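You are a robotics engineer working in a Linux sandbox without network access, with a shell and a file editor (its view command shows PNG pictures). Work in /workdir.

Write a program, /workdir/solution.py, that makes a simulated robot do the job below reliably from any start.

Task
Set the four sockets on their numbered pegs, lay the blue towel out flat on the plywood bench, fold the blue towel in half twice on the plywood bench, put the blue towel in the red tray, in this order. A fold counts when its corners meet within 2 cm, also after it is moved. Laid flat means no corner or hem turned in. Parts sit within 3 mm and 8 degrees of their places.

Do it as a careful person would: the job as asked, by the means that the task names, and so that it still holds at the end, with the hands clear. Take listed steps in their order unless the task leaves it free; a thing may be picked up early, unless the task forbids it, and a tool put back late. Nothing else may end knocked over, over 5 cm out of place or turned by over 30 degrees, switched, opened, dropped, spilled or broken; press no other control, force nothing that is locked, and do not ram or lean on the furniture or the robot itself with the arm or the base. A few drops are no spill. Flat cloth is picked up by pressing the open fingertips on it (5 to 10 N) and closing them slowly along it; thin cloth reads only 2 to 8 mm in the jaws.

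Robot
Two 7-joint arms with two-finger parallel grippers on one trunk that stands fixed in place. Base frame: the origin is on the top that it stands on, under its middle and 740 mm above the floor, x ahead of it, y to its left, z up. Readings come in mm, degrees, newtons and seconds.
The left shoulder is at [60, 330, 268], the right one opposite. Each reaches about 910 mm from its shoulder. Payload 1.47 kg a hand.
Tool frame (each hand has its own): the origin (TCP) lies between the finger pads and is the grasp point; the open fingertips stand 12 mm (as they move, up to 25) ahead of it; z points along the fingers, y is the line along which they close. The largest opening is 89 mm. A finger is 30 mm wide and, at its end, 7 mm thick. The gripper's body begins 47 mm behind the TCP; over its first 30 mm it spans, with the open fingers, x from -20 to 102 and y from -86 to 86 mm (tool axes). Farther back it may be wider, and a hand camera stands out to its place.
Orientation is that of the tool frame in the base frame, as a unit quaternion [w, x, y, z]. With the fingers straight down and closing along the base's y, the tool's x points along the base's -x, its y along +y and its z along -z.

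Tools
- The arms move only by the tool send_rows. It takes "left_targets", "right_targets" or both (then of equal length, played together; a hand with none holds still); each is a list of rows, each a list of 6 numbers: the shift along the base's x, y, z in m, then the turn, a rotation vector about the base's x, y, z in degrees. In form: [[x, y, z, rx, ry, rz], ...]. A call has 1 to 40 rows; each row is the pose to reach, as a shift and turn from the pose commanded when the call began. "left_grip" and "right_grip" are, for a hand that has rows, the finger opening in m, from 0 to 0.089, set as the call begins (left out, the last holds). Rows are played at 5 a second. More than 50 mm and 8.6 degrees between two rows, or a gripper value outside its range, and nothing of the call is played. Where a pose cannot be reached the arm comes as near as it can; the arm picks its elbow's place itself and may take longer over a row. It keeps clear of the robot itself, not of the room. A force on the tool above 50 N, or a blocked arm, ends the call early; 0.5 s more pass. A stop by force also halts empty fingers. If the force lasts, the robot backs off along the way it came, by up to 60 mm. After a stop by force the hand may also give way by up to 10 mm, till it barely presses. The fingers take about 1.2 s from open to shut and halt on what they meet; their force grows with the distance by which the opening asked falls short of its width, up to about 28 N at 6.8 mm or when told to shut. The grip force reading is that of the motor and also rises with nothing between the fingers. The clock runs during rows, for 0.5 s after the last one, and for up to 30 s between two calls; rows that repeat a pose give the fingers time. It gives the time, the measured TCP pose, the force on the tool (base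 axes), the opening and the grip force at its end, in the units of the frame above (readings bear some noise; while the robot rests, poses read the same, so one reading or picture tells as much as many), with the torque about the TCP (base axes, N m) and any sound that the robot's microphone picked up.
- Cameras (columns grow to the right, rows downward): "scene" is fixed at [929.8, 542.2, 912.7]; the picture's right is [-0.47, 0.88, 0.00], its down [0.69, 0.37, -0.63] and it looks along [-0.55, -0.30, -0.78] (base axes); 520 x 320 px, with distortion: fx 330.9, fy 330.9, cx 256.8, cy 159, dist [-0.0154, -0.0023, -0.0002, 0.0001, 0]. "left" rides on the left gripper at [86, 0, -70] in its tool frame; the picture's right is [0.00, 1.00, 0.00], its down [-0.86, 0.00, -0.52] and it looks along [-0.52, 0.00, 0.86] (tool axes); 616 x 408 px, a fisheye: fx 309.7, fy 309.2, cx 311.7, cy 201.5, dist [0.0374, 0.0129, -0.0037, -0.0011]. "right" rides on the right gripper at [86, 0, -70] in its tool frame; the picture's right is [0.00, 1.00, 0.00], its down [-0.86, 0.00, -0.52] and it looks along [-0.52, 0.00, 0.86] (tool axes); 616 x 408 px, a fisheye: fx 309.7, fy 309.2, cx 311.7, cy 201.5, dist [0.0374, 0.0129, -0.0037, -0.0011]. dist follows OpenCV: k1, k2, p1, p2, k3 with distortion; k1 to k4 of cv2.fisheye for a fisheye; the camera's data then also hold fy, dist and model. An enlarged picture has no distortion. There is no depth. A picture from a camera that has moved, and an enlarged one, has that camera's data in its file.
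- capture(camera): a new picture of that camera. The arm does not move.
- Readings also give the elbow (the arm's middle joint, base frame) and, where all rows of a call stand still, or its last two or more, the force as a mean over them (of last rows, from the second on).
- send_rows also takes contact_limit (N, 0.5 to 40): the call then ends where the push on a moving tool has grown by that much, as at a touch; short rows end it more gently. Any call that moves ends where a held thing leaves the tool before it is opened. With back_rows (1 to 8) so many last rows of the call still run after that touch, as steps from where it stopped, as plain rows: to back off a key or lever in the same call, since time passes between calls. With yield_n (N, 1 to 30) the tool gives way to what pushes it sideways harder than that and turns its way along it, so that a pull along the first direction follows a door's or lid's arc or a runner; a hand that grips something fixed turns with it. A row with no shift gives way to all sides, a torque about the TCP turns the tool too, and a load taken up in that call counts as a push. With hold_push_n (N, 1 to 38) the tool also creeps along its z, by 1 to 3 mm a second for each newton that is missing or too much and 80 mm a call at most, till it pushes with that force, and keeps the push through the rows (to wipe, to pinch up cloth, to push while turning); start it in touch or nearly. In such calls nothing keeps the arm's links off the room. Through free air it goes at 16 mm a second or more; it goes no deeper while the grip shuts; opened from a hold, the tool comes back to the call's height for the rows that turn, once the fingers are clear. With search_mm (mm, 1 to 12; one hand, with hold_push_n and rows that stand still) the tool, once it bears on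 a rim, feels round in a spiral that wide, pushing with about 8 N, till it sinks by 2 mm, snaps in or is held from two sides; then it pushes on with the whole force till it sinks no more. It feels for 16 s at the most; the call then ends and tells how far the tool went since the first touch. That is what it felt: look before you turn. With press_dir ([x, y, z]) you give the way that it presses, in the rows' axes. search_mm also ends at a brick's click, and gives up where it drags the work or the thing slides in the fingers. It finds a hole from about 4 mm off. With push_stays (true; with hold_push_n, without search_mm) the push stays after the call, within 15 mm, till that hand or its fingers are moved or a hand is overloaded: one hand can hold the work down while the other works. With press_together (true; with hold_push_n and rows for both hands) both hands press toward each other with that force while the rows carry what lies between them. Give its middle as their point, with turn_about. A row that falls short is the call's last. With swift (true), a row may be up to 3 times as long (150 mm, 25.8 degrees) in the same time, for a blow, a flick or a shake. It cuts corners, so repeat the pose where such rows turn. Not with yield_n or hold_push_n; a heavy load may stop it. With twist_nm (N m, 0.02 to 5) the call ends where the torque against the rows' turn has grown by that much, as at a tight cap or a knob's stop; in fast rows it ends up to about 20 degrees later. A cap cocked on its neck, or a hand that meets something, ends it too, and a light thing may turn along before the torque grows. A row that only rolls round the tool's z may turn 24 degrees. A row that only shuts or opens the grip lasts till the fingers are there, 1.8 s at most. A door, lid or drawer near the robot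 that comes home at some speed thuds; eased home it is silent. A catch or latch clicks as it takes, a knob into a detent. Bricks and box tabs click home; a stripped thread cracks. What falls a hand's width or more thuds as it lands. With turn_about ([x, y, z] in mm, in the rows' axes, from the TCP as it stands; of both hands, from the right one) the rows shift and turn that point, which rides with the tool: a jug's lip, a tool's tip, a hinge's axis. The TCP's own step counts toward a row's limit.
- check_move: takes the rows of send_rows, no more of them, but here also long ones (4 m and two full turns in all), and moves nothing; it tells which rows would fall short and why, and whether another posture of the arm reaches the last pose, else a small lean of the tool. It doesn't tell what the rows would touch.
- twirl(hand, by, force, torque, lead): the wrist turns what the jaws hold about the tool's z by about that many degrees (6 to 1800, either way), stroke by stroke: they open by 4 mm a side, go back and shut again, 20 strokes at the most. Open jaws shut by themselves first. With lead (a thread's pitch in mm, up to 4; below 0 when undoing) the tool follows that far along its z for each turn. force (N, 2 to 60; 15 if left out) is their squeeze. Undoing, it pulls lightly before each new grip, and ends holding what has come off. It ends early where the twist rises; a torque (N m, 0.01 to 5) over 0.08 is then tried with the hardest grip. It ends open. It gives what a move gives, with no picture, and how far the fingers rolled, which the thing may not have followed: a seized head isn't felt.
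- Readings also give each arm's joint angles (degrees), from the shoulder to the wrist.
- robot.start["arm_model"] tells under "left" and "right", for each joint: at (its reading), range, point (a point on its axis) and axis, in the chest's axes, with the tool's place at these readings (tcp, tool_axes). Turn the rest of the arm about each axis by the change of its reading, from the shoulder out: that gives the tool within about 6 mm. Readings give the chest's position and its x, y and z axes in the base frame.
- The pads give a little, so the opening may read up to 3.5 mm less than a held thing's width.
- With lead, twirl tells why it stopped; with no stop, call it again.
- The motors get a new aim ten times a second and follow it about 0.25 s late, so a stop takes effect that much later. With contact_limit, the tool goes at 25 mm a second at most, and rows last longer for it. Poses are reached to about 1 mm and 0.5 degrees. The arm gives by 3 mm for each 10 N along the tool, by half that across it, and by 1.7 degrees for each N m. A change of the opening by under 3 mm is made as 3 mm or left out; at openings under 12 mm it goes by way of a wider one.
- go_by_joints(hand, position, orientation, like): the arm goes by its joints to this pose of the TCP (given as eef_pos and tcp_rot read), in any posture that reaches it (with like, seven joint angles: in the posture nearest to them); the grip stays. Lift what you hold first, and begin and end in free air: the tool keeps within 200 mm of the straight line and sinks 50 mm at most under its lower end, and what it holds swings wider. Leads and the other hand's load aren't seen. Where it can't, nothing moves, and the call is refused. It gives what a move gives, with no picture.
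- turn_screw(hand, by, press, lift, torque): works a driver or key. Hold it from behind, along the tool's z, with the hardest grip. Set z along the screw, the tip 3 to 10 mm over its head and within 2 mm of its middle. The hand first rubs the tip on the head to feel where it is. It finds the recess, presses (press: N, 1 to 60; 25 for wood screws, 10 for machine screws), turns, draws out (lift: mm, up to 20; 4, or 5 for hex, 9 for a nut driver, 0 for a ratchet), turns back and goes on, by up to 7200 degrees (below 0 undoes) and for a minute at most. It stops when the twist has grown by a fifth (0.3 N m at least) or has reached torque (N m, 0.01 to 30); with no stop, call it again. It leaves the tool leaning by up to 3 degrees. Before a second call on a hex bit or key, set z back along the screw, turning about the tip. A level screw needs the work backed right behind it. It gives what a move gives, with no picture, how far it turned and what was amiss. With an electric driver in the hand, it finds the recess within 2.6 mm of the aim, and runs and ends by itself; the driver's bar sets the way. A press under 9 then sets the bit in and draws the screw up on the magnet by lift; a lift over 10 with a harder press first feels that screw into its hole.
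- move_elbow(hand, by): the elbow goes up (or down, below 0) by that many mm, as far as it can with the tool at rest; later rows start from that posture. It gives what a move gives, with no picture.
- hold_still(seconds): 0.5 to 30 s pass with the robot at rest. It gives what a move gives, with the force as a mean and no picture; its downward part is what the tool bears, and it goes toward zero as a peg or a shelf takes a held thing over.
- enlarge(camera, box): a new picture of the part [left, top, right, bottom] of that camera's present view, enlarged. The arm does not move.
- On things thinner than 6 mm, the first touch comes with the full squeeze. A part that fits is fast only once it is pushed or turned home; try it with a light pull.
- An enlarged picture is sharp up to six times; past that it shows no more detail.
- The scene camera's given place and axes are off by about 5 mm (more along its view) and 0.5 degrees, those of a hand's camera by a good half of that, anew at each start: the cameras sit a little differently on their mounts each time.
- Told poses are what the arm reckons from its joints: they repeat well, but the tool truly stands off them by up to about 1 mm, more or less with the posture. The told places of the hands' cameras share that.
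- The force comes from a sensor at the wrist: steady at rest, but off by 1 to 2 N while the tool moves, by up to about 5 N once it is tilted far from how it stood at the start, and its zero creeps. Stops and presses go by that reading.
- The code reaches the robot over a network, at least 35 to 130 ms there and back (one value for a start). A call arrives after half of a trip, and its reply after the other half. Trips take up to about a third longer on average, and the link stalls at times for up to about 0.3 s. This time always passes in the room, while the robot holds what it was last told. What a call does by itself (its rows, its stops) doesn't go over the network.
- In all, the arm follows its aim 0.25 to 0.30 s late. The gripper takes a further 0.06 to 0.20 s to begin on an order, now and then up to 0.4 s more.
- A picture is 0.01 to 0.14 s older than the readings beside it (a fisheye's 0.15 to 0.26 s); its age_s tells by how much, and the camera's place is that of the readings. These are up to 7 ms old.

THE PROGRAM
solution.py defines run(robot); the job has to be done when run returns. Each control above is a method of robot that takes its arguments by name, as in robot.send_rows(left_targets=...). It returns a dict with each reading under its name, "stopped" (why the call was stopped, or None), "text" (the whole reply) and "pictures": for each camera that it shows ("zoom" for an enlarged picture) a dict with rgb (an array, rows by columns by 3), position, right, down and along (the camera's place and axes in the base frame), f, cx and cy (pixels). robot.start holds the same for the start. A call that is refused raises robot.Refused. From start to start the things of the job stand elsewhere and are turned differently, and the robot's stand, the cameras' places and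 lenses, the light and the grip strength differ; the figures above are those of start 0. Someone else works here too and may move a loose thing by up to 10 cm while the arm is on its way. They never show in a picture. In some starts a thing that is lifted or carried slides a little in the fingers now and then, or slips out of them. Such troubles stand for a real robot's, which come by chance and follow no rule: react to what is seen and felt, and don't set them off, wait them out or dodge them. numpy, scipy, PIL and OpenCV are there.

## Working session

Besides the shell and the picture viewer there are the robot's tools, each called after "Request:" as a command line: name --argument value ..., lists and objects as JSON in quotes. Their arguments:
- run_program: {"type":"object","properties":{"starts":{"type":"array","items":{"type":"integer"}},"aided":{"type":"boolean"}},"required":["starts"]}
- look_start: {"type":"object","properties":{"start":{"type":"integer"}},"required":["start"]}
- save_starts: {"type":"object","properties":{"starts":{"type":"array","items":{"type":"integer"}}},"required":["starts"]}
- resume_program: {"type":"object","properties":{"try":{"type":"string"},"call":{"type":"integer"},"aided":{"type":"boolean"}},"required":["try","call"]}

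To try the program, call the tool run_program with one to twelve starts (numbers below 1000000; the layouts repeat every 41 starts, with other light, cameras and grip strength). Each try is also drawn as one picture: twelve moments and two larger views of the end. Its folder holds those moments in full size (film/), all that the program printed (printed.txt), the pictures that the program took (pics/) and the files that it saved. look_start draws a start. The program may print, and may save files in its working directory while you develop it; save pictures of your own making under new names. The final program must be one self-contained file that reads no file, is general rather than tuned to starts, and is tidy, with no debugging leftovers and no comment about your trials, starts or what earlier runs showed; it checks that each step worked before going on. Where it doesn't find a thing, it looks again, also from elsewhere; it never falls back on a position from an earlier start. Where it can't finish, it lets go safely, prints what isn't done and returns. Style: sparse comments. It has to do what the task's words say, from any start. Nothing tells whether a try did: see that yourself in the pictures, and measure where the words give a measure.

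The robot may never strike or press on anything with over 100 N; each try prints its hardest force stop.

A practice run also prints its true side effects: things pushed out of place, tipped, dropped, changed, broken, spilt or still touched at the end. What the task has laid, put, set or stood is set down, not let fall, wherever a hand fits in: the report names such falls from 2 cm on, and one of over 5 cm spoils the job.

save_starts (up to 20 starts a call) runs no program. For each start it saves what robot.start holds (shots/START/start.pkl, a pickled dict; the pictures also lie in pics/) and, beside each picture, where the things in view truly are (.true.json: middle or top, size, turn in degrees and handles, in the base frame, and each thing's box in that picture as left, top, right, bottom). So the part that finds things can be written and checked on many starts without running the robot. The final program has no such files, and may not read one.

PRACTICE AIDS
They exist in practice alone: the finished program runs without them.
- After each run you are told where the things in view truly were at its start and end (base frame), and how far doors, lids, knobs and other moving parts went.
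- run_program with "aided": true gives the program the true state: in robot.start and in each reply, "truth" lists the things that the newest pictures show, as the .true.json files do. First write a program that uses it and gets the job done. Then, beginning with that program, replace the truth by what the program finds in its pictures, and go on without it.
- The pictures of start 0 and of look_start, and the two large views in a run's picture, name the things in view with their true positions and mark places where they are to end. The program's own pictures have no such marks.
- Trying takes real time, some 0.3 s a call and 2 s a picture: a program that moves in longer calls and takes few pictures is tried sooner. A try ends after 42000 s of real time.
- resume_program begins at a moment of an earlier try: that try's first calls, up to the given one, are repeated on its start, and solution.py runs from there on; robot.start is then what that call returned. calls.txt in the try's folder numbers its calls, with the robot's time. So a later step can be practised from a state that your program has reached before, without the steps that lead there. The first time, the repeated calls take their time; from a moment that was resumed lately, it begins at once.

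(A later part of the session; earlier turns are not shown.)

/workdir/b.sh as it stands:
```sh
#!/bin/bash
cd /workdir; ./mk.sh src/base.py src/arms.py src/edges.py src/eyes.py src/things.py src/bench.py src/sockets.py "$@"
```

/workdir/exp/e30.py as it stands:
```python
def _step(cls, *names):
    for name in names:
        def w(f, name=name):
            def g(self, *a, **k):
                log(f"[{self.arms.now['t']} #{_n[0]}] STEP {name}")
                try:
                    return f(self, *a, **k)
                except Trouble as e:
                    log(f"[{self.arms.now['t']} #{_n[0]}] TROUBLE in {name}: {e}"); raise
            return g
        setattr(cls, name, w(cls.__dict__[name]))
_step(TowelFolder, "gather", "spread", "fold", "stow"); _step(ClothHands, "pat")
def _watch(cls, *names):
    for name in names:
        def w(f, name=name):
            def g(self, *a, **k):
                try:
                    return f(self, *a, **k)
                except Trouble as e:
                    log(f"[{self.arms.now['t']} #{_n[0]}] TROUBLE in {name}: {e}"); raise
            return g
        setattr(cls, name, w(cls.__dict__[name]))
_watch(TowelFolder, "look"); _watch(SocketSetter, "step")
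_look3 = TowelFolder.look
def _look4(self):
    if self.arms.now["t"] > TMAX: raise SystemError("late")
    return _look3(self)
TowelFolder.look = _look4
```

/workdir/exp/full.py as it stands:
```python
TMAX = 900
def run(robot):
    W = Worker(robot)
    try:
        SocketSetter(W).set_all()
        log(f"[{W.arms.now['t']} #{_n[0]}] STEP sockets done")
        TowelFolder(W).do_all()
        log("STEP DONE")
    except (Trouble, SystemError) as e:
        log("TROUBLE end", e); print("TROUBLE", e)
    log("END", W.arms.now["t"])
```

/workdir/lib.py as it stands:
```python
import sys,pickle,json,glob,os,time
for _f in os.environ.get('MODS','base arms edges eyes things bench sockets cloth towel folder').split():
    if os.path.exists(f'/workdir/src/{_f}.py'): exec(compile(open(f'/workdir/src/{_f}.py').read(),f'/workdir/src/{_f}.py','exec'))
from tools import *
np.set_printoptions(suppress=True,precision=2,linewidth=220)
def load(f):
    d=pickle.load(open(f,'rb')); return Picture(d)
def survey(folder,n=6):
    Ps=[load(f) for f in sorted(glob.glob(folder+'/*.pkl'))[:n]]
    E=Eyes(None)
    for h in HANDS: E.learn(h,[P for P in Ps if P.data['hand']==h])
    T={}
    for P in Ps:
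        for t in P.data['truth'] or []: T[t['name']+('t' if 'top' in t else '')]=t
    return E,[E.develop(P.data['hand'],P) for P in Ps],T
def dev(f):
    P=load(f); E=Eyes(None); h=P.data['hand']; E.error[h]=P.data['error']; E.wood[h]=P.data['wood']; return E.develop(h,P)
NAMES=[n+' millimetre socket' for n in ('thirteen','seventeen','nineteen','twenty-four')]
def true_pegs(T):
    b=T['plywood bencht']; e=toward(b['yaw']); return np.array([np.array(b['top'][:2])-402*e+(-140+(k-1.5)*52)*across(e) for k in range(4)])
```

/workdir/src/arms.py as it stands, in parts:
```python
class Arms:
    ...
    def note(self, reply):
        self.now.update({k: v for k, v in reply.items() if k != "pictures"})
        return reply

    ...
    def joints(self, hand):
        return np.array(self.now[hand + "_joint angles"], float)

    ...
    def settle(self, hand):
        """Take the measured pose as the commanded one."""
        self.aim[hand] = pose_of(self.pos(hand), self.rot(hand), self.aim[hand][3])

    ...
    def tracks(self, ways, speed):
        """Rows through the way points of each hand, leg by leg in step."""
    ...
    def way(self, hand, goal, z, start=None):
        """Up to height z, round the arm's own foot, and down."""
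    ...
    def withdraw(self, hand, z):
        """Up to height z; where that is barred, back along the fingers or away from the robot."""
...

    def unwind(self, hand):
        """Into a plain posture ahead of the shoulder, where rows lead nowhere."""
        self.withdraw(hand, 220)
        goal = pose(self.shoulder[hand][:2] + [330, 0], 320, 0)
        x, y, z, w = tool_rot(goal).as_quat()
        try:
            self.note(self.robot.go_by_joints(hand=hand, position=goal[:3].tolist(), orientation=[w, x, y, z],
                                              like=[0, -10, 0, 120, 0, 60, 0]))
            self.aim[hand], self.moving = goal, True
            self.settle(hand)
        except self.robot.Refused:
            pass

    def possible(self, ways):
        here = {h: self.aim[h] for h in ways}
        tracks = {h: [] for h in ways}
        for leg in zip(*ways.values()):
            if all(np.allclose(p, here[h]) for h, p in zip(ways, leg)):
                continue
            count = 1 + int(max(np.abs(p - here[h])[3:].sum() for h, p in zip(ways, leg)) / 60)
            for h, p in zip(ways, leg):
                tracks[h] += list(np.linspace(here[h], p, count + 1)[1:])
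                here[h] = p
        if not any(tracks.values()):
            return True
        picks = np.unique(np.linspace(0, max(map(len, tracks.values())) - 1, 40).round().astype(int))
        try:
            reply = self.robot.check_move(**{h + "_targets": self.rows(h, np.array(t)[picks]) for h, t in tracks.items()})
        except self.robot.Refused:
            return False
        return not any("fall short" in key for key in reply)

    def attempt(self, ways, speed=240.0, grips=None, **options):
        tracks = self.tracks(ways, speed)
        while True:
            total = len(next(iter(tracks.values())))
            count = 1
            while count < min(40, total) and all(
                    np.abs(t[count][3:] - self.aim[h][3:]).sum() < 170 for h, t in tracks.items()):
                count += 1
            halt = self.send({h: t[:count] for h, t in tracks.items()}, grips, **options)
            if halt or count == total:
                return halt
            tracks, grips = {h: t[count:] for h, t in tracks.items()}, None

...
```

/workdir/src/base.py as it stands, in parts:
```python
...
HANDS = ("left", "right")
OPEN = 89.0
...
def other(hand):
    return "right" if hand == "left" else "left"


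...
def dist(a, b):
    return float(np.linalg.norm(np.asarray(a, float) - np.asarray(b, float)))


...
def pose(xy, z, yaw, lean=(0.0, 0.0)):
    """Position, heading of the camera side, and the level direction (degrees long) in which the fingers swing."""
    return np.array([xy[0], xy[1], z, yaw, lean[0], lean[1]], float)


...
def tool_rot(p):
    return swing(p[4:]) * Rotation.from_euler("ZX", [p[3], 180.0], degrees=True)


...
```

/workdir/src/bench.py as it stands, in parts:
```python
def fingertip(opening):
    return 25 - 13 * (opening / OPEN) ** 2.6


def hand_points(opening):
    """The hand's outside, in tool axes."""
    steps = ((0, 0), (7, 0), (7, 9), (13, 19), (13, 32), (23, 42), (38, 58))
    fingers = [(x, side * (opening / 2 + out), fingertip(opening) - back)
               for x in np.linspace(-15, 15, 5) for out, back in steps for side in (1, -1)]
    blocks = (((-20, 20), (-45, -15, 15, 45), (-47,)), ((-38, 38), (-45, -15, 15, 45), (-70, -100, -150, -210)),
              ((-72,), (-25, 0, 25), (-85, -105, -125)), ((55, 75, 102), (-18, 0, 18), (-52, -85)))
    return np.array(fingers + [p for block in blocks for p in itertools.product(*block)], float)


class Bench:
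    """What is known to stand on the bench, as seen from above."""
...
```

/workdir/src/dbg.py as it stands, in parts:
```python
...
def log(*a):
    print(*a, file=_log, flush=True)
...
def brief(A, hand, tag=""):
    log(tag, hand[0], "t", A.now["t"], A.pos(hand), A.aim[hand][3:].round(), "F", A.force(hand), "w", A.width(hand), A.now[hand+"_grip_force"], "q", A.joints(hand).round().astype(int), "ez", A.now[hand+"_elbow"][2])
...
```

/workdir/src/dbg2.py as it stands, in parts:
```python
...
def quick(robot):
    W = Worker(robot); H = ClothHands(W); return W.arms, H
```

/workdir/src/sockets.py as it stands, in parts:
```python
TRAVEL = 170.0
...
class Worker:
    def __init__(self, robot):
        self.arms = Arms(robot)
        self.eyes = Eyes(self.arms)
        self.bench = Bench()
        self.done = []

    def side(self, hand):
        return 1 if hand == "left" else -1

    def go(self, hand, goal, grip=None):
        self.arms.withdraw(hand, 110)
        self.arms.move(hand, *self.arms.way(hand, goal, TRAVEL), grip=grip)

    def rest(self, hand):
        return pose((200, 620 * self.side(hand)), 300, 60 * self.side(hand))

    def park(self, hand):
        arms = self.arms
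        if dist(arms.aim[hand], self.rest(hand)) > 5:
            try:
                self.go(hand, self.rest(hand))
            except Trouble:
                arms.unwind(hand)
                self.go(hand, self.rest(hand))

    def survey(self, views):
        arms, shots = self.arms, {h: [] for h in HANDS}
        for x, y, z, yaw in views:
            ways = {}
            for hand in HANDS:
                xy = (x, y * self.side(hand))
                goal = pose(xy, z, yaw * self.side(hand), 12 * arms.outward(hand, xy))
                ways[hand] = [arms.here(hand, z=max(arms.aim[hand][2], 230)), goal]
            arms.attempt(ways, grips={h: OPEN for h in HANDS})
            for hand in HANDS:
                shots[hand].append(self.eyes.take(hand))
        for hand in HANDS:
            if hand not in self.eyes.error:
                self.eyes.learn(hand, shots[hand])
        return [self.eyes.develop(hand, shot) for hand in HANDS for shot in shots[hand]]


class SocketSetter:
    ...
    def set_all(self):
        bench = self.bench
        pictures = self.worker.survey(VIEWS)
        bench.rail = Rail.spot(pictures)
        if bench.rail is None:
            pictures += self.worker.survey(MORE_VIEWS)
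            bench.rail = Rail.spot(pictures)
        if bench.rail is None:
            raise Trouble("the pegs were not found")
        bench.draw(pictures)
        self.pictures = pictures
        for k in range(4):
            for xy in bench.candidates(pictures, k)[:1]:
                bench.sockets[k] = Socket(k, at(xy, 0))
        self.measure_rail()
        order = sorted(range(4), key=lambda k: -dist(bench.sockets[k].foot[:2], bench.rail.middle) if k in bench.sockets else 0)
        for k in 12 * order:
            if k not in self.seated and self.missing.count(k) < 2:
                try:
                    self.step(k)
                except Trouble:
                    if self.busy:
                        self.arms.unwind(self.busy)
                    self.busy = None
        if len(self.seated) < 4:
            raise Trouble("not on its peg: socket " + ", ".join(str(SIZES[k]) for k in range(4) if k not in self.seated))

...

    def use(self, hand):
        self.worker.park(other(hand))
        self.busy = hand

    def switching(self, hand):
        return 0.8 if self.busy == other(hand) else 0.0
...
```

View /workdir/tmp/m.png

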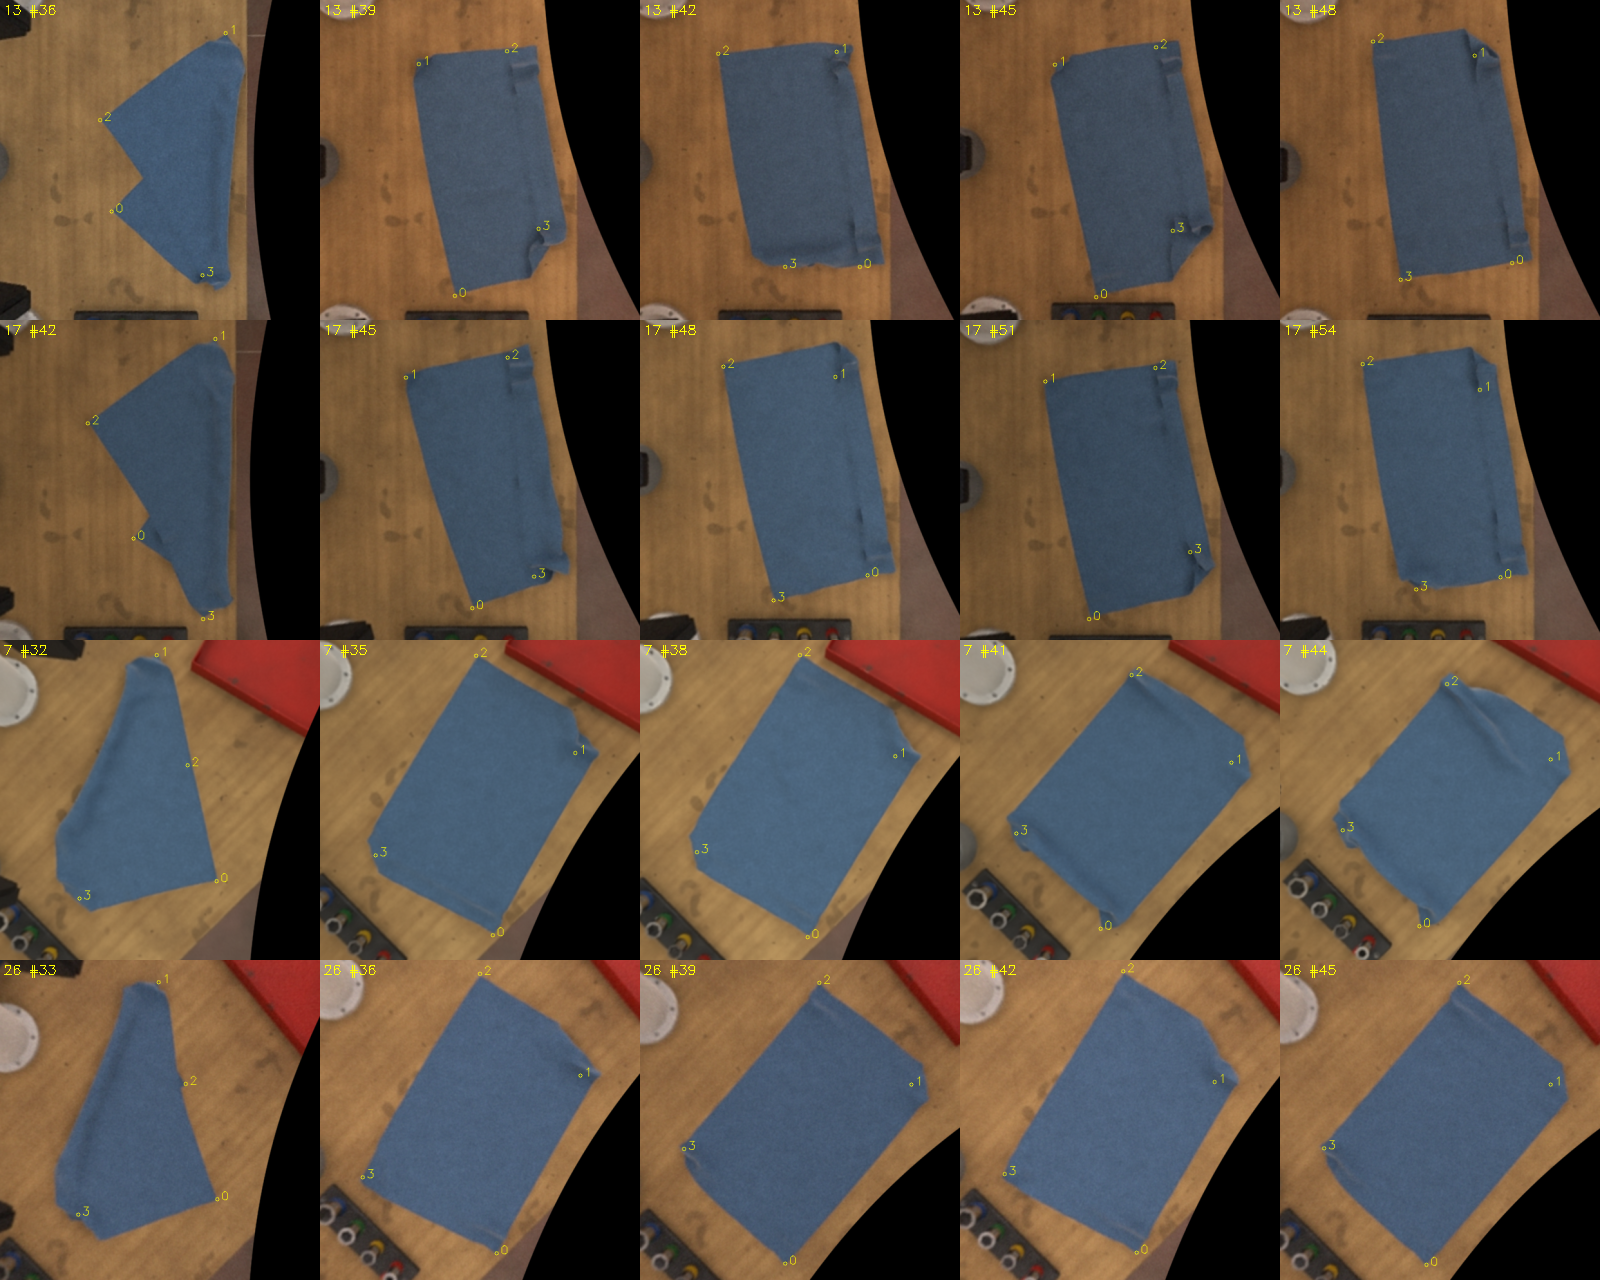

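```bash
cd /workdir && H=190 python3 looks.py 4 051_0:26 051_1:26 051_12:29 051_13:32 051_17:34 051_2:34 051_21:52 051_26:29 051_3:28 051_38:29 051_6:26 051_7:28; for d in runs/051_*; do grep -m1 -A1 "LOOK" $d/log.txt | tail -1 | cut -c1-140; done
```

```text
 T [[408, 83, 1], [549, 162, 1], [514, 208, 23], [303, 75, 1]] 0.28 53.0 01,23,03,12,02,13: [162, 250, 105, 62, 165, 261]
 T [[322, 214, 1], [474, 193, 1], [456, 256, 13], [237, 257, 1]] 0.25 57.0 01,23,03,12,02,13: [153, 219, 95, 67, 141, 245]
 T [[422, 130, 1], [567, 170, 1], [521, 231, 13], [301, 167, 1]] 0.26 69.0 01,23,03,12,02,13: [150, 229, 127, 77, 142, 266]
 T [[261, 77, 2], [385, 172, 1], [333, 204, 15], [176, 36, 1]] 0.25 52.0 01,23,03,12,02,13: [156, 230, 94, 63, 147, 249]
 T [[297, 49, 1], [398, 173, 1], [345, 195, 23], [218, 18, 1]] 0.24 50.0 01,23,03,12,02,13: [160, 219, 85, 61, 155, 238]
 T [[253, -162, 1], [166, -295, 1], [230, -305, 19], [325, -88, 1]] 0.26 46.0 01,23,03,12,02,13: [159, 238, 103, 67, 146, 261]
 T [[260, 45, 1], [274, 206, 1], [219, 193, 26], [201, -44, 1]] 0.26 46.0 01,23,03,12,02,13: [162, 239, 107, 62, 156, 260]
 T [[370, 143, 1], [486, 238, 1], [435, 260, 23], [237, 141, 1]] 0.25 80.0 01,23,03,12,02,13: [150, 232, 133, 60, 136, 267]
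 T [[347, 78, 1], [496, 156, 1], [451, 201, 21], [243, 76, 1]] 0.25 54.0 01,23,03,12,02,13: [168, 243, 104, 67, 162, 265]
 T [[258, -214, 1], [170, -339, 1], [242, -360, 14], [343, -119, 1]] 0.27 60.0 01,23,03,12,02,13: [153, 262, 127, 76, 147, 280]
 T [[304, -41, 1], [362, 112, 1], [295, 125, 24], [248, -133, 1]] 0.25 55.0 01,23,03,12,02,13: [164, 263, 108, 72, 168, 270]
 T [[342, 88, 1], [489, 168, 1], [450, 202, 24], [233, 94, 1]] 0.26 48.0 01,23,03,12,02,13: [167, 243, 109, 57, 159, 266]
```

View /workdir/tmp/m.png

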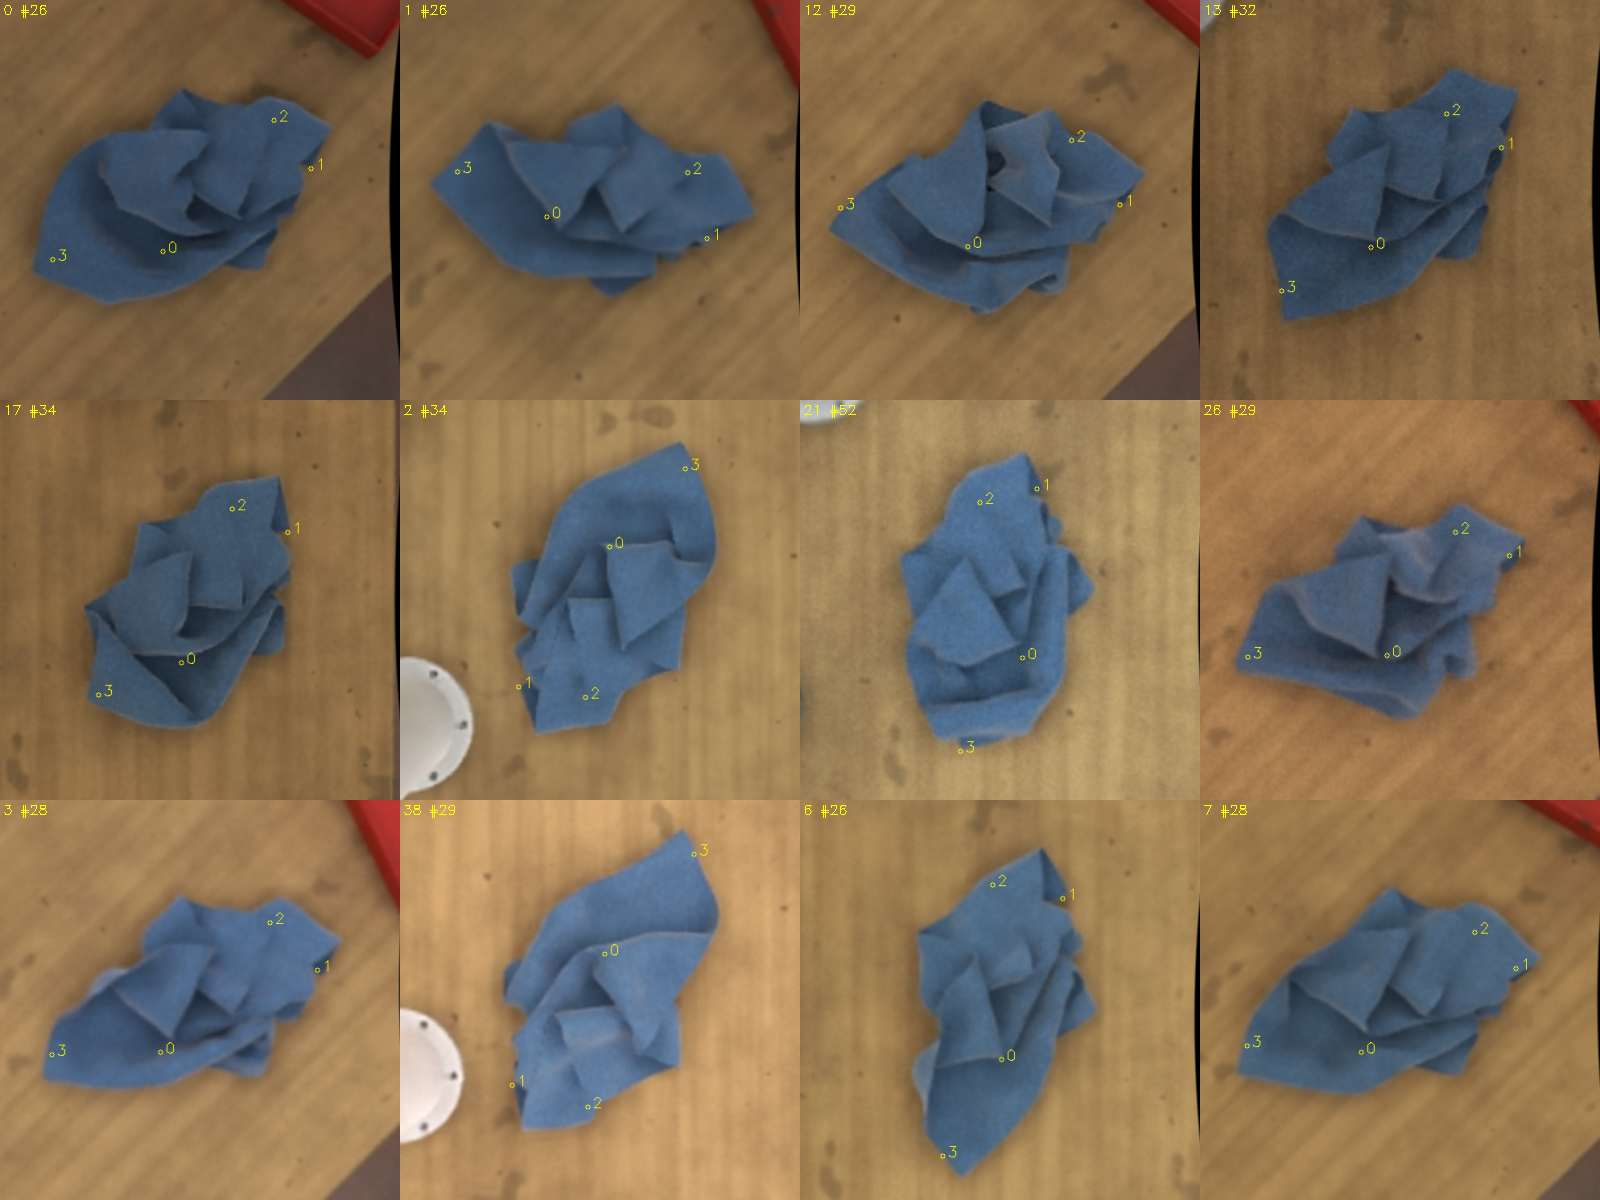

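```bash
cd /workdir && mkdir -p old && cp src/towel.py src/folder.py src/arms.py src/cloth.py src/sockets.py old/ && python3 - <<'EOF'
import re
p='src/arms.py'; s=open(p).read()
s=s.replace('''    def possible(self, ways):
        here = {h: self.aim[h] for h in ways}
''','''    def tidy(self, hand):
        """Raises the elbow where it has strayed to one side."""
        if abs(self.joints(hand)[2]) > 45:
            try:
                self.note(self.robot.move_elbow(hand=hand, by=300))
                self.moving = True
            except self.robot.Refused:
                pass

    def clashes(self, tracks):
        """Whether these rows bring one hand against the other."""
        least = min(20, hand_gap(*self.aim.values()) - 2)
        return any(hand_gap(*row) < least for row in zip(*(tracks.get(h, itertools.repeat(self.aim[h])) for h in HANDS)))

    def possible(self, ways):
        if self.clashes(self.tracks(ways, 240)):
            return False
        here = {h: self.aim[h] for h in ways}
''')
s=s.replace('''        tracks = self.tracks(ways, speed)
        while True:
''','''        tracks = self.tracks(ways, speed)
        if self.clashes(tracks):
            return "the hands would touch"
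        while True:
''')
hp='''def fingertip(opening):
    return 25 - 13 * (opening / OPEN) ** 2.6


def hand_points(opening):
    """The hand's outside, in tool axes."""
    steps = ((0, 0), (7, 0), (7, 9), (13, 19), (13, 32), (23, 42), (38, 58))
    fingers = [(x, side * (opening / 2 + out), fingertip(opening) - back)
               for x in np.linspace(-15, 15, 5) for out, back in steps for side in (1, -1)]
    blocks = (((-20, 20), (-45, -15, 15, 45), (-47,)), ((-38, 38), (-45, -15, 15, 45), (-70, -100, -150, -210)),
              ((-72,), (-25, 0, 25), (-85, -105, -125)), ((55, 75, 102), (-18, 0, 18), (-52, -85)))
    return np.array(fingers + [p for block in blocks for p in itertools.product(*block)], float)


'''
b=open('src/bench.py').read(); assert b.startswith(hp); open('src/bench.py','w').write(b[len(hp):])
s=hp+'''def hand_gap(a, b):
    if dist(a[:3], b[:3]) > 480:
        return math.inf
    return spatial.distance.cdist(*(p[:3] + tool_rot(p).apply(hand_points(40)) for p in (a, b))).min()


'''+s
open(p,'w').write(s)
p='src/sockets.py'; s=open(p).read()
s=s.replace('''                arms.unwind(hand)
                self.go(hand, self.rest(hand))
''','''                arms.unwind(hand)
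                self.go(hand, self.rest(hand))
            arms.tidy(hand)
''')
open(p,'w').write(s)
EOF
cat > exp/e40.py <<'EOF'
def run(robot):
    A, H = quick(robot)
    for h in HANDS:
        brief(A, h, "before")
        r = A.note(robot.move_elbow(hand=h, by=300)); log(r["text"][:300]); brief(A, h, "after")
    for h in HANDS:
        H.worker.park(h); brief(A, h, "parked")
        s = H.worker.side(h)
        for xy, yaw in (((420, -150 * s), -40 * s), ((250, 100 * s), -90 * s), ((600, 200 * s), 0), ((150, 100 * s), -120 * s), ((300, 500 * s), 30 * s), ((400, -200 * s), -50 * s)):
            r = A.attempt({h: A.way(h, pose(xy, 250, yaw), 250)}); brief(A, h, f"moved {r}")
        r = A.note(robot.move_elbow(hand=h, by=300)); log(r["text"][:200]); brief(A, h, "after")
        r = A.note(robot.move_elbow(hand=h, by=300)); log(r["text"][:200]); brief(A, h, "after")
        H.worker.park(h); brief(A, h, "parked")
EOF
./t.sh exp/e40.py; cat mk.sh
```

```text
#!/bin/bash
# usage: mk.sh file...  (concatenate into solution.py)
cd /workdir
: > solution.py
for f in "$@"; do cat $f >> solution.py; printf '\n\n' >> solution.py; done
python3 -m py_compile solution.py
```

Request:
run_program --starts '[0]' --aided true

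```text
start 0: the program ran to its end; ended at 64 s after 22 calls; force stops 0; side effects: none; picture: runs/064_start0/film.png
truly, at the start (base frame, mm): thirteen millimetre socket middle [221.0, 5.0, 19.0], turned 171.0 degrees; seventeen millimetre socket middle [188.0, -43.0, 19.0], turned -121.0 degrees; nineteen millimetre socket middle [294.0, -32.0, 19.0], turned 137.0 degrees; twenty-four millimetre socket middle [128.0, 136.0, 19.0], turned -59.0 degrees; blue towel middle [443.0, 139.0, 16.0], its own corners [[408.0, 83.0, 1.0], [549.0, 162.0, 1.0], [514.0, 208.0, 23.0], [303.0, 75.0, 1.0]], 28% lying open; plywood bench top [318.0, 247.0, 0.0], turned 45.0 degrees; red tray top [542.0, 450.0, 4.0], turned 56.0 degrees; red tray middle [542.0, 450.0, 15.0], turned 56.0 degrees
truly, at the end (base frame, mm): thirteen millimetre socket middle [221.0, 5.0, 19.0], turned 171.0 degrees; seventeen millimetre socket middle [188.0, -43.0, 19.0], turned -121.0 degrees; nineteen millimetre socket middle [294.0, -32.0, 19.0], turned 137.0 degrees; twenty-four millimetre socket middle [128.0, 136.0, 19.0], turned -59.0 degrees; blue towel middle [443.0, 139.0, 16.0], its own corners [[408.0, 83.0, 1.0], [549.0, 162.0, 1.0], [514.0, 208.0, 23.0], [303.0, 75.0, 1.0]], 28% lying open; plywood bench top [318.0, 247.0, 0.0], turned 45.0 degrees; red tray top [542.0, 450.0, 4.0], turned 56.0 degrees
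```

```bash
cd /workdir; cut -c1-220 runs/064_start0/log.txt
```

```text
before l t 0.0 [464.  397.1 268.2] [180.  -0.  -0.] F [0. 0. 0.] w 88.8 0.1 q [-68 -22  51 123  18  72 155] ez 552.1
t: 1.6
left_eef_pos: [464.0, 397.0, 268.1]
left_tcp_rot: [0.0, 0.001, 1.0, -0.001]
left_wrist_force: [0.0, 0.0, 0.1]
left_moment: [0.0, 0.0, -0.01]
left_grip_width: 88.8
left_grip_force: 0.0
left_joint angles: [-59.3, -18.6, 44.3, 123.5, 13.7, 70.7, 158.8]
left_elbow: [62.1, 262.0, 557.9]
left hand 
after l t 1.6 [464.  397.  268.1] [180.  -0.  -0.] F [0.  0.  0.1] w 88.8 0.0 q [-59 -19  44 124  14  71 159] ez 557.9
before r t 1.6 [536.6  -1.8 288.6] [180.   0.   0.] F [-0.4  0.1  0. ] w 88.8 0.1 q [  15   22   25   80   -9   80 -140] ez 522.0
t: 2.5
left_eef_pos: [464.0, 397.0, 268.1]
left_tcp_rot: [0.0, 0.001, 1.0, -0.001]
left_wrist_force: [0.0, 0.0, 0.1]
left_moment: [0.0, -0.01, 0.0]
left_grip_width: 88.8
left_grip_force: 0.1
left_joint angles: [-59.3, -18.6, 44.3, 123.5, 13.7, 70.7, 158.8]
left_elbow: [62.1, 262.0, 557.9]
right_eef_
after r t 2.5 [536.6  -1.7 288.6] [180.   0.   0.] F [0.  0.1 0. ] w 88.8 0.1 q [  15   22   25   80   -9   80 -140] ez 522.0
parked l t 6.2 [199.7 619.9 299.9] [60.  0.  0.] F [-0.1 -0.2  0.2] w 88.8 0.0 q [-44 -32 -16 134  -8  78   4] ez 542.2
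moved the hands would touch l t 6.2 [199.7 619.9 299.9] [60.  0.  0.] F [-0.1 -0.2  0.2] w 88.8 0.0 q [-44 -32 -16 134  -8  78   4] ez 542.2
moved None l t 10.9 [249.4  99.9 249.4] [-90.   0.   0.] F [0.1 0.1 0. ] w 88.8 0.0 q [ 23 -38  22 144  14  73 -53] ez 527.9
moved None l t 13.7 [599.8 199.9 249.9] [0. 0. 0.] F [ 0.  -0.1  0.1] w 88.8 0.1 q [ 0 17 16 93 -5 71 17] ez 535.1
moved None l t 17.3 [149.2 100.6 249.4] [-120.    0.    0.] F [-0.1 -0.3 -0.2] w 88.8 0.1 q [ 38 -52  23 151  18  80 -71] ez 484.8
moved None l t 21.9 [299.5 500.2 250.4] [30.  0.  0.] F [ 0.1 -0.1 -0.1] w 88.8 0.0 q [-34 -36  -2 145  -1  71  -5] ez 535.1
moved the hands would touch l t 21.9 [299.5 500.2 250.4] [30.  0.  0.] F [ 0.1 -0.1 -0.1] w 88.8 0.0 q [-34 -36  -2 145  -1  71  -5] ez 535.1
t: 22.8
left_eef_pos: [299.6, 500.1, 250.2]
left_tcp_rot: [0.001, 0.966, 0.258, 0.0]
left_wrist_force: [0.1, -0.2, 0.1]
left_moment: [0.04, 0.01, -0.01]
left_grip_width: 88.8
left_grip_force: 0.0
left
after l t 22.8 [299.6 500.1 250.2] [30.  0.  0.] F [ 0.1 -0.2  0.1] w 88.8 0.0 q [-34 -36  -2 145  -1  71  -5] ez 535.0
t: 23.7
left_eef_pos: [299.6, 500.0, 250.2]
left_tcp_rot: [0.001, 0.966, 0.258, 0.0]
left_wrist_force: [0.0, -0.1, 0.0]
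left_moment: [0.01, -0.01, -0.01]
left_grip_width: 88.8
left_grip_force: 0.1
lef
after l t 23.7 [299.6 500.  250.2] [30.  0.  0.] F [ 0.  -0.1  0. ] w 88.8 0.1 q [-34 -36  -2 145  -1  71  -5] ez 535.0
parked l t 25.1 [199.6 620.4 300.4] [60.  0.  0.] F [-0.1  0.1 -0.1] w 88.8 0.0 q [-49 -32 -12 134  -6  78   2] ez 543.9
parked r t 32.1 [ 199.6 -620.9  300.4] [-60.   0.   0.] F [ 0.1 -0.1  0. ] w 88.8 0.0 q [-55 -31  -7 134  -4  77   0] ez 546.1
moved None r t 37.3 [420.6 150.3 249. ] [40.  0.  0.] F [ 0.1 -0.2 -0.3] w 88.8 0.0 q [ 22  32  44  78 -22  78  26] ez 496.2
moved None r t 39.3 [250.  -99.6 250.1] [90.  0.  0.] F [-0.1  0.1  0.2] w 88.8 0.0 q [ 12 -42  30 144  21  74 -60] ez 514.9
moved None r t 42.4 [ 600.6 -200.6  249.7] [0. 0. 0.] F [0.1 0.  0. ] w 88.8 0.1 q [-14  18  32  93 -10  72  20] ez 532.0
moved None r t 46.1 [ 149.5 -100.3  250. ] [120.   0.   0.] F [ 0.1  0.  -0.1] w 88.8 0.0 q [ 27 -56  30 150  25  83 -78] ez 469.1
moved None r t 50.8 [ 299.6 -500.2  250.2] [-30.   0.   0.] F [-0.1  0.  -0.3] w 88.8 0.1 q [-48 -37  10 145   6  71 -12] ez 532.9
moved None r t 54.5 [400.1 200.3 250.7] [50.  0.  0.] F [ 0.6 -0.2  0.2] w 88.8 0.0 q [-92 -43 127  66  34  86  -9] ez 460.1
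t: 55.7
left_eef_pos: [199.9, 619.9, 300.3]
left_tcp_rot: [-0.001, 0.866, 0.501, 0.001]
left_wrist_force: [0.3, 0.1, -0.1]
left_moment: [-0.01, 0.04, 0.0]
left_grip_width: 88.8
left_grip_force: 0.0
le
after r t 55.7 [400.4 199.9 250.5] [50.  0.  0.] F [-0.2 -0.2 -0.2] w 88.8 0.1 q [-103  -36  149   68   18   81   -2] ez 479.1
t: 56.8
left_eef_pos: [199.9, 619.9, 300.2]
left_tcp_rot: [-0.001, 0.866, 0.501, 0.001]
left_wrist_force: [0.3, 0.0, 0.0]
left_moment: [0.0, 0.05, 0.0]
left_grip_width: 88.8
left_grip_force: 0.0
left_
after r t 56.8 [400.4 200.  250.3] [50.  0.  0.] F [-0.2  0.  -0.1] w 88.8 0.0 q [-112  -34  164   68    9   80    3] ez 484.0
parked r t 64.2 [ 201.  -619.6  300.3] [-60.   0.   0.] F [ 0.   0.  -0.1] w 88.8 0.1 q [-175   52  134  131  -35   91   32] ez 475.8
```

```bash
cd /workdir && python3 - <<'EOF'
p='src/arms.py'; s=open(p).read()
a=s.index('    def unwind(self, hand):'); b=s.index('    def clashes(self, tracks):')
s=s[:a]+'''    def astray(self, hand):
        """Whether the upper arm has rolled so far that rows may soon lead nowhere."""
        return abs(self.joints(hand)[2]) > 65

    def unwind(self, hand, goal, like):
        self.withdraw(hand, 220)
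        x, y, z, w = tool_rot(goal).as_quat()
        try:
            self.note(self.robot.go_by_joints(hand=hand, position=goal[:3].tolist(), orientation=[w, x, y, z], like=like))
        except self.robot.Refused:
            return
        self.aim[hand], self.moving = goal, True
        self.settle(hand)

'''+s[b:]
s=s.replace("hand_gap(*self.aim.values())","hand_gap(*self.aim.values())")
open(p,'w').write(s)
p='src/sockets.py'; s=open(p).read()
a=s.index('    def go(self, hand, goal'); b=s.index('    def survey(self, views):')
s=s[:a]+'''    def park(self, hand):
        """Out of the way, in a plain posture."""
        arms, side = self.arms, self.side(hand)
        rest = pose((200, 620 * side), 300, 60 * side)
        if dist(arms.aim[hand], rest) > 5 and not arms.astray(hand):
            arms.withdraw(hand, 110)
            arms.attempt({hand: arms.way(hand, rest, TRAVEL)})
        if dist(arms.aim[hand], rest) > 5 or arms.astray(hand):
            arms.unwind(hand, rest, [-64, -32, 0, 134, 0, 78, 0])
        if dist(arms.aim[hand], rest) > 5:
            arms.unwind(hand, pose(arms.shoulder[hand][:2] + [330, 0], 320, 0), [0, -10, 0, 120, 0, 60, 0])
            arms.attempt({hand: arms.way(hand, rest, TRAVEL)})

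'''+s[b:]
s=s.replace('''                        self.arms.unwind(self.busy)
''','''                        self.worker.park(self.busy)
''')
s=s.replace('''        self.bench = Bench()
        self.done = []
''','''        self.bench = Bench()
''')
s=s.replace('''    def use(self, hand):
        self.worker.park(other(hand))
''','''    def use(self, hand):
        self.worker.park(other(hand))
        if self.arms.astray(hand):
            self.worker.park(hand)
''')
open(p,'w').write(s)
EOF
grep -n "\.go(\|\.rest(\|unwind\|\.done" src/*.py exp/full.py exp/e30.py; grep -n "no way\|impossible" runs/051_start21/log.txt | head -20 | cut -c1-220
```

```text
src/arms.py:178:    def unwind(self, hand, goal, like):
src/folder.py:66:            arms.unwind(hand)
src/sockets.py:26:            arms.unwind(hand, rest, [-64, -32, 0, 134, 0, 78, 0])
src/sockets.py:28:            arms.unwind(hand, pose(arms.shoulder[hand][:2] + [330, 0], 320, 0), [0, -10, 0, 120, 0, 60, 0])
26:   impossible {'right': '[ 212.2 -302.7   50.   -14.8  -23.2    6.1]'} row 9: the arm would meet the robot's body; short by 8.0 mm and 3.0 de
27:   impossible {'right': '[ 212.2 -302.7   50.     0.2  -24.    -0.1]'} row 11: the arm would meet the robot's body; short by 10.0 mm and 4.0 
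56:[99.8 #16] TROUBLE in step: no way to the socket
96:   impossible {'right': '[-133.3 -567.8  115.  -129.1   -0.    -0. ]'} row 5: joint 2, 7 at its end (1 is at the shoulder); short by 53.0 mm 
97:   impossible {'right': '[-133.3 -567.8  115.   -99.1   -0.    -0. ]'} row 6: joint 2, 7 at its end (1 is at the shoulder); short by 62.0 mm 
98:   impossible {'right': '[-133.3 -567.8  115.  -159.1   -0.    -0. ]'} row 5: joint 2, 7 at its end (1 is at the shoulder); short by 46.0 mm 
99:   impossible {'right': '[-133.3 -567.8  115.   -69.1    0.    -0. ]'} row 7: joint 2, 7 at its end (1 is at the shoulder); short by 76.0 mm 
100:   impossible {'right': '[-133.3 -567.8  115.  -129.1    7.6    9.3]'} row 5: joint 2, 7 at its end (1 is at the shoulder); short by 53.0 mm 
101:   impossible {'right': '[-133.3 -567.8  115.  -189.1   -0.     0. ]'} row 5: joint 2, 7 at its end (1 is at the shoulder); short by 39.0 mm 
102:[176.6 #26] TROUBLE in step: no way to the socket
113:   impossible {'right': '[   4.2 -168.9  115.   169.2   11.8   -2.3]'} row 2: the arm would meet the robot's body; short by 51.0 mm and 13.0 
114:   impossible {'right': '[ -35.1 -161.4  115.   169.2   11.8   -2.3]'} row 2: the arm would meet the robot's body; short by 71.0 mm and 16.0 
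120:   impossible {'right': '[-134.5 -568.6  115.  -129.2   -0.    -0. ]'} row 5: joint 2, 7 at its end (1 is at the shoulder); short by 53.0 mm 
121:   impossible {'right': '[-134.5 -568.6  115.  -159.2   -0.    -0. ]'} row 5: joint 2, 7 at its end (1 is at the shoulder); short by 46.0 mm 
122:   impossible {'right': '[-134.5 -568.6  115.   -99.2   -0.    -0. ]'} row 6: joint 2, 7 at its end (1 is at the shoulder); short by 62.0 mm 
123:   impossible {'right': '[-134.5 -568.6  115.   -69.2    0.    -0. ]'} row 7: joint 2, 7 at its end (1 is at the shoulder); short by 75.0 mm 
124:   impossible {'right': '[-134.5 -568.6  115.  -189.2   -0.     0. ]'} row 5: joint 2, 7 at its end (1 is at the shoulder); short by 39.0 mm 
125:   impossible {'right': '[-134.5 -568.6  115.  -159.2   11.2    4.3]'} row 5: joint 2, 7 at its end (1 is at the shoulder); short by 47.0 mm 
126:[211.4 #29] TROUBLE in step: no way to the socket
144:[251.8 #34] TROUBLE in step: no way to the socket
```

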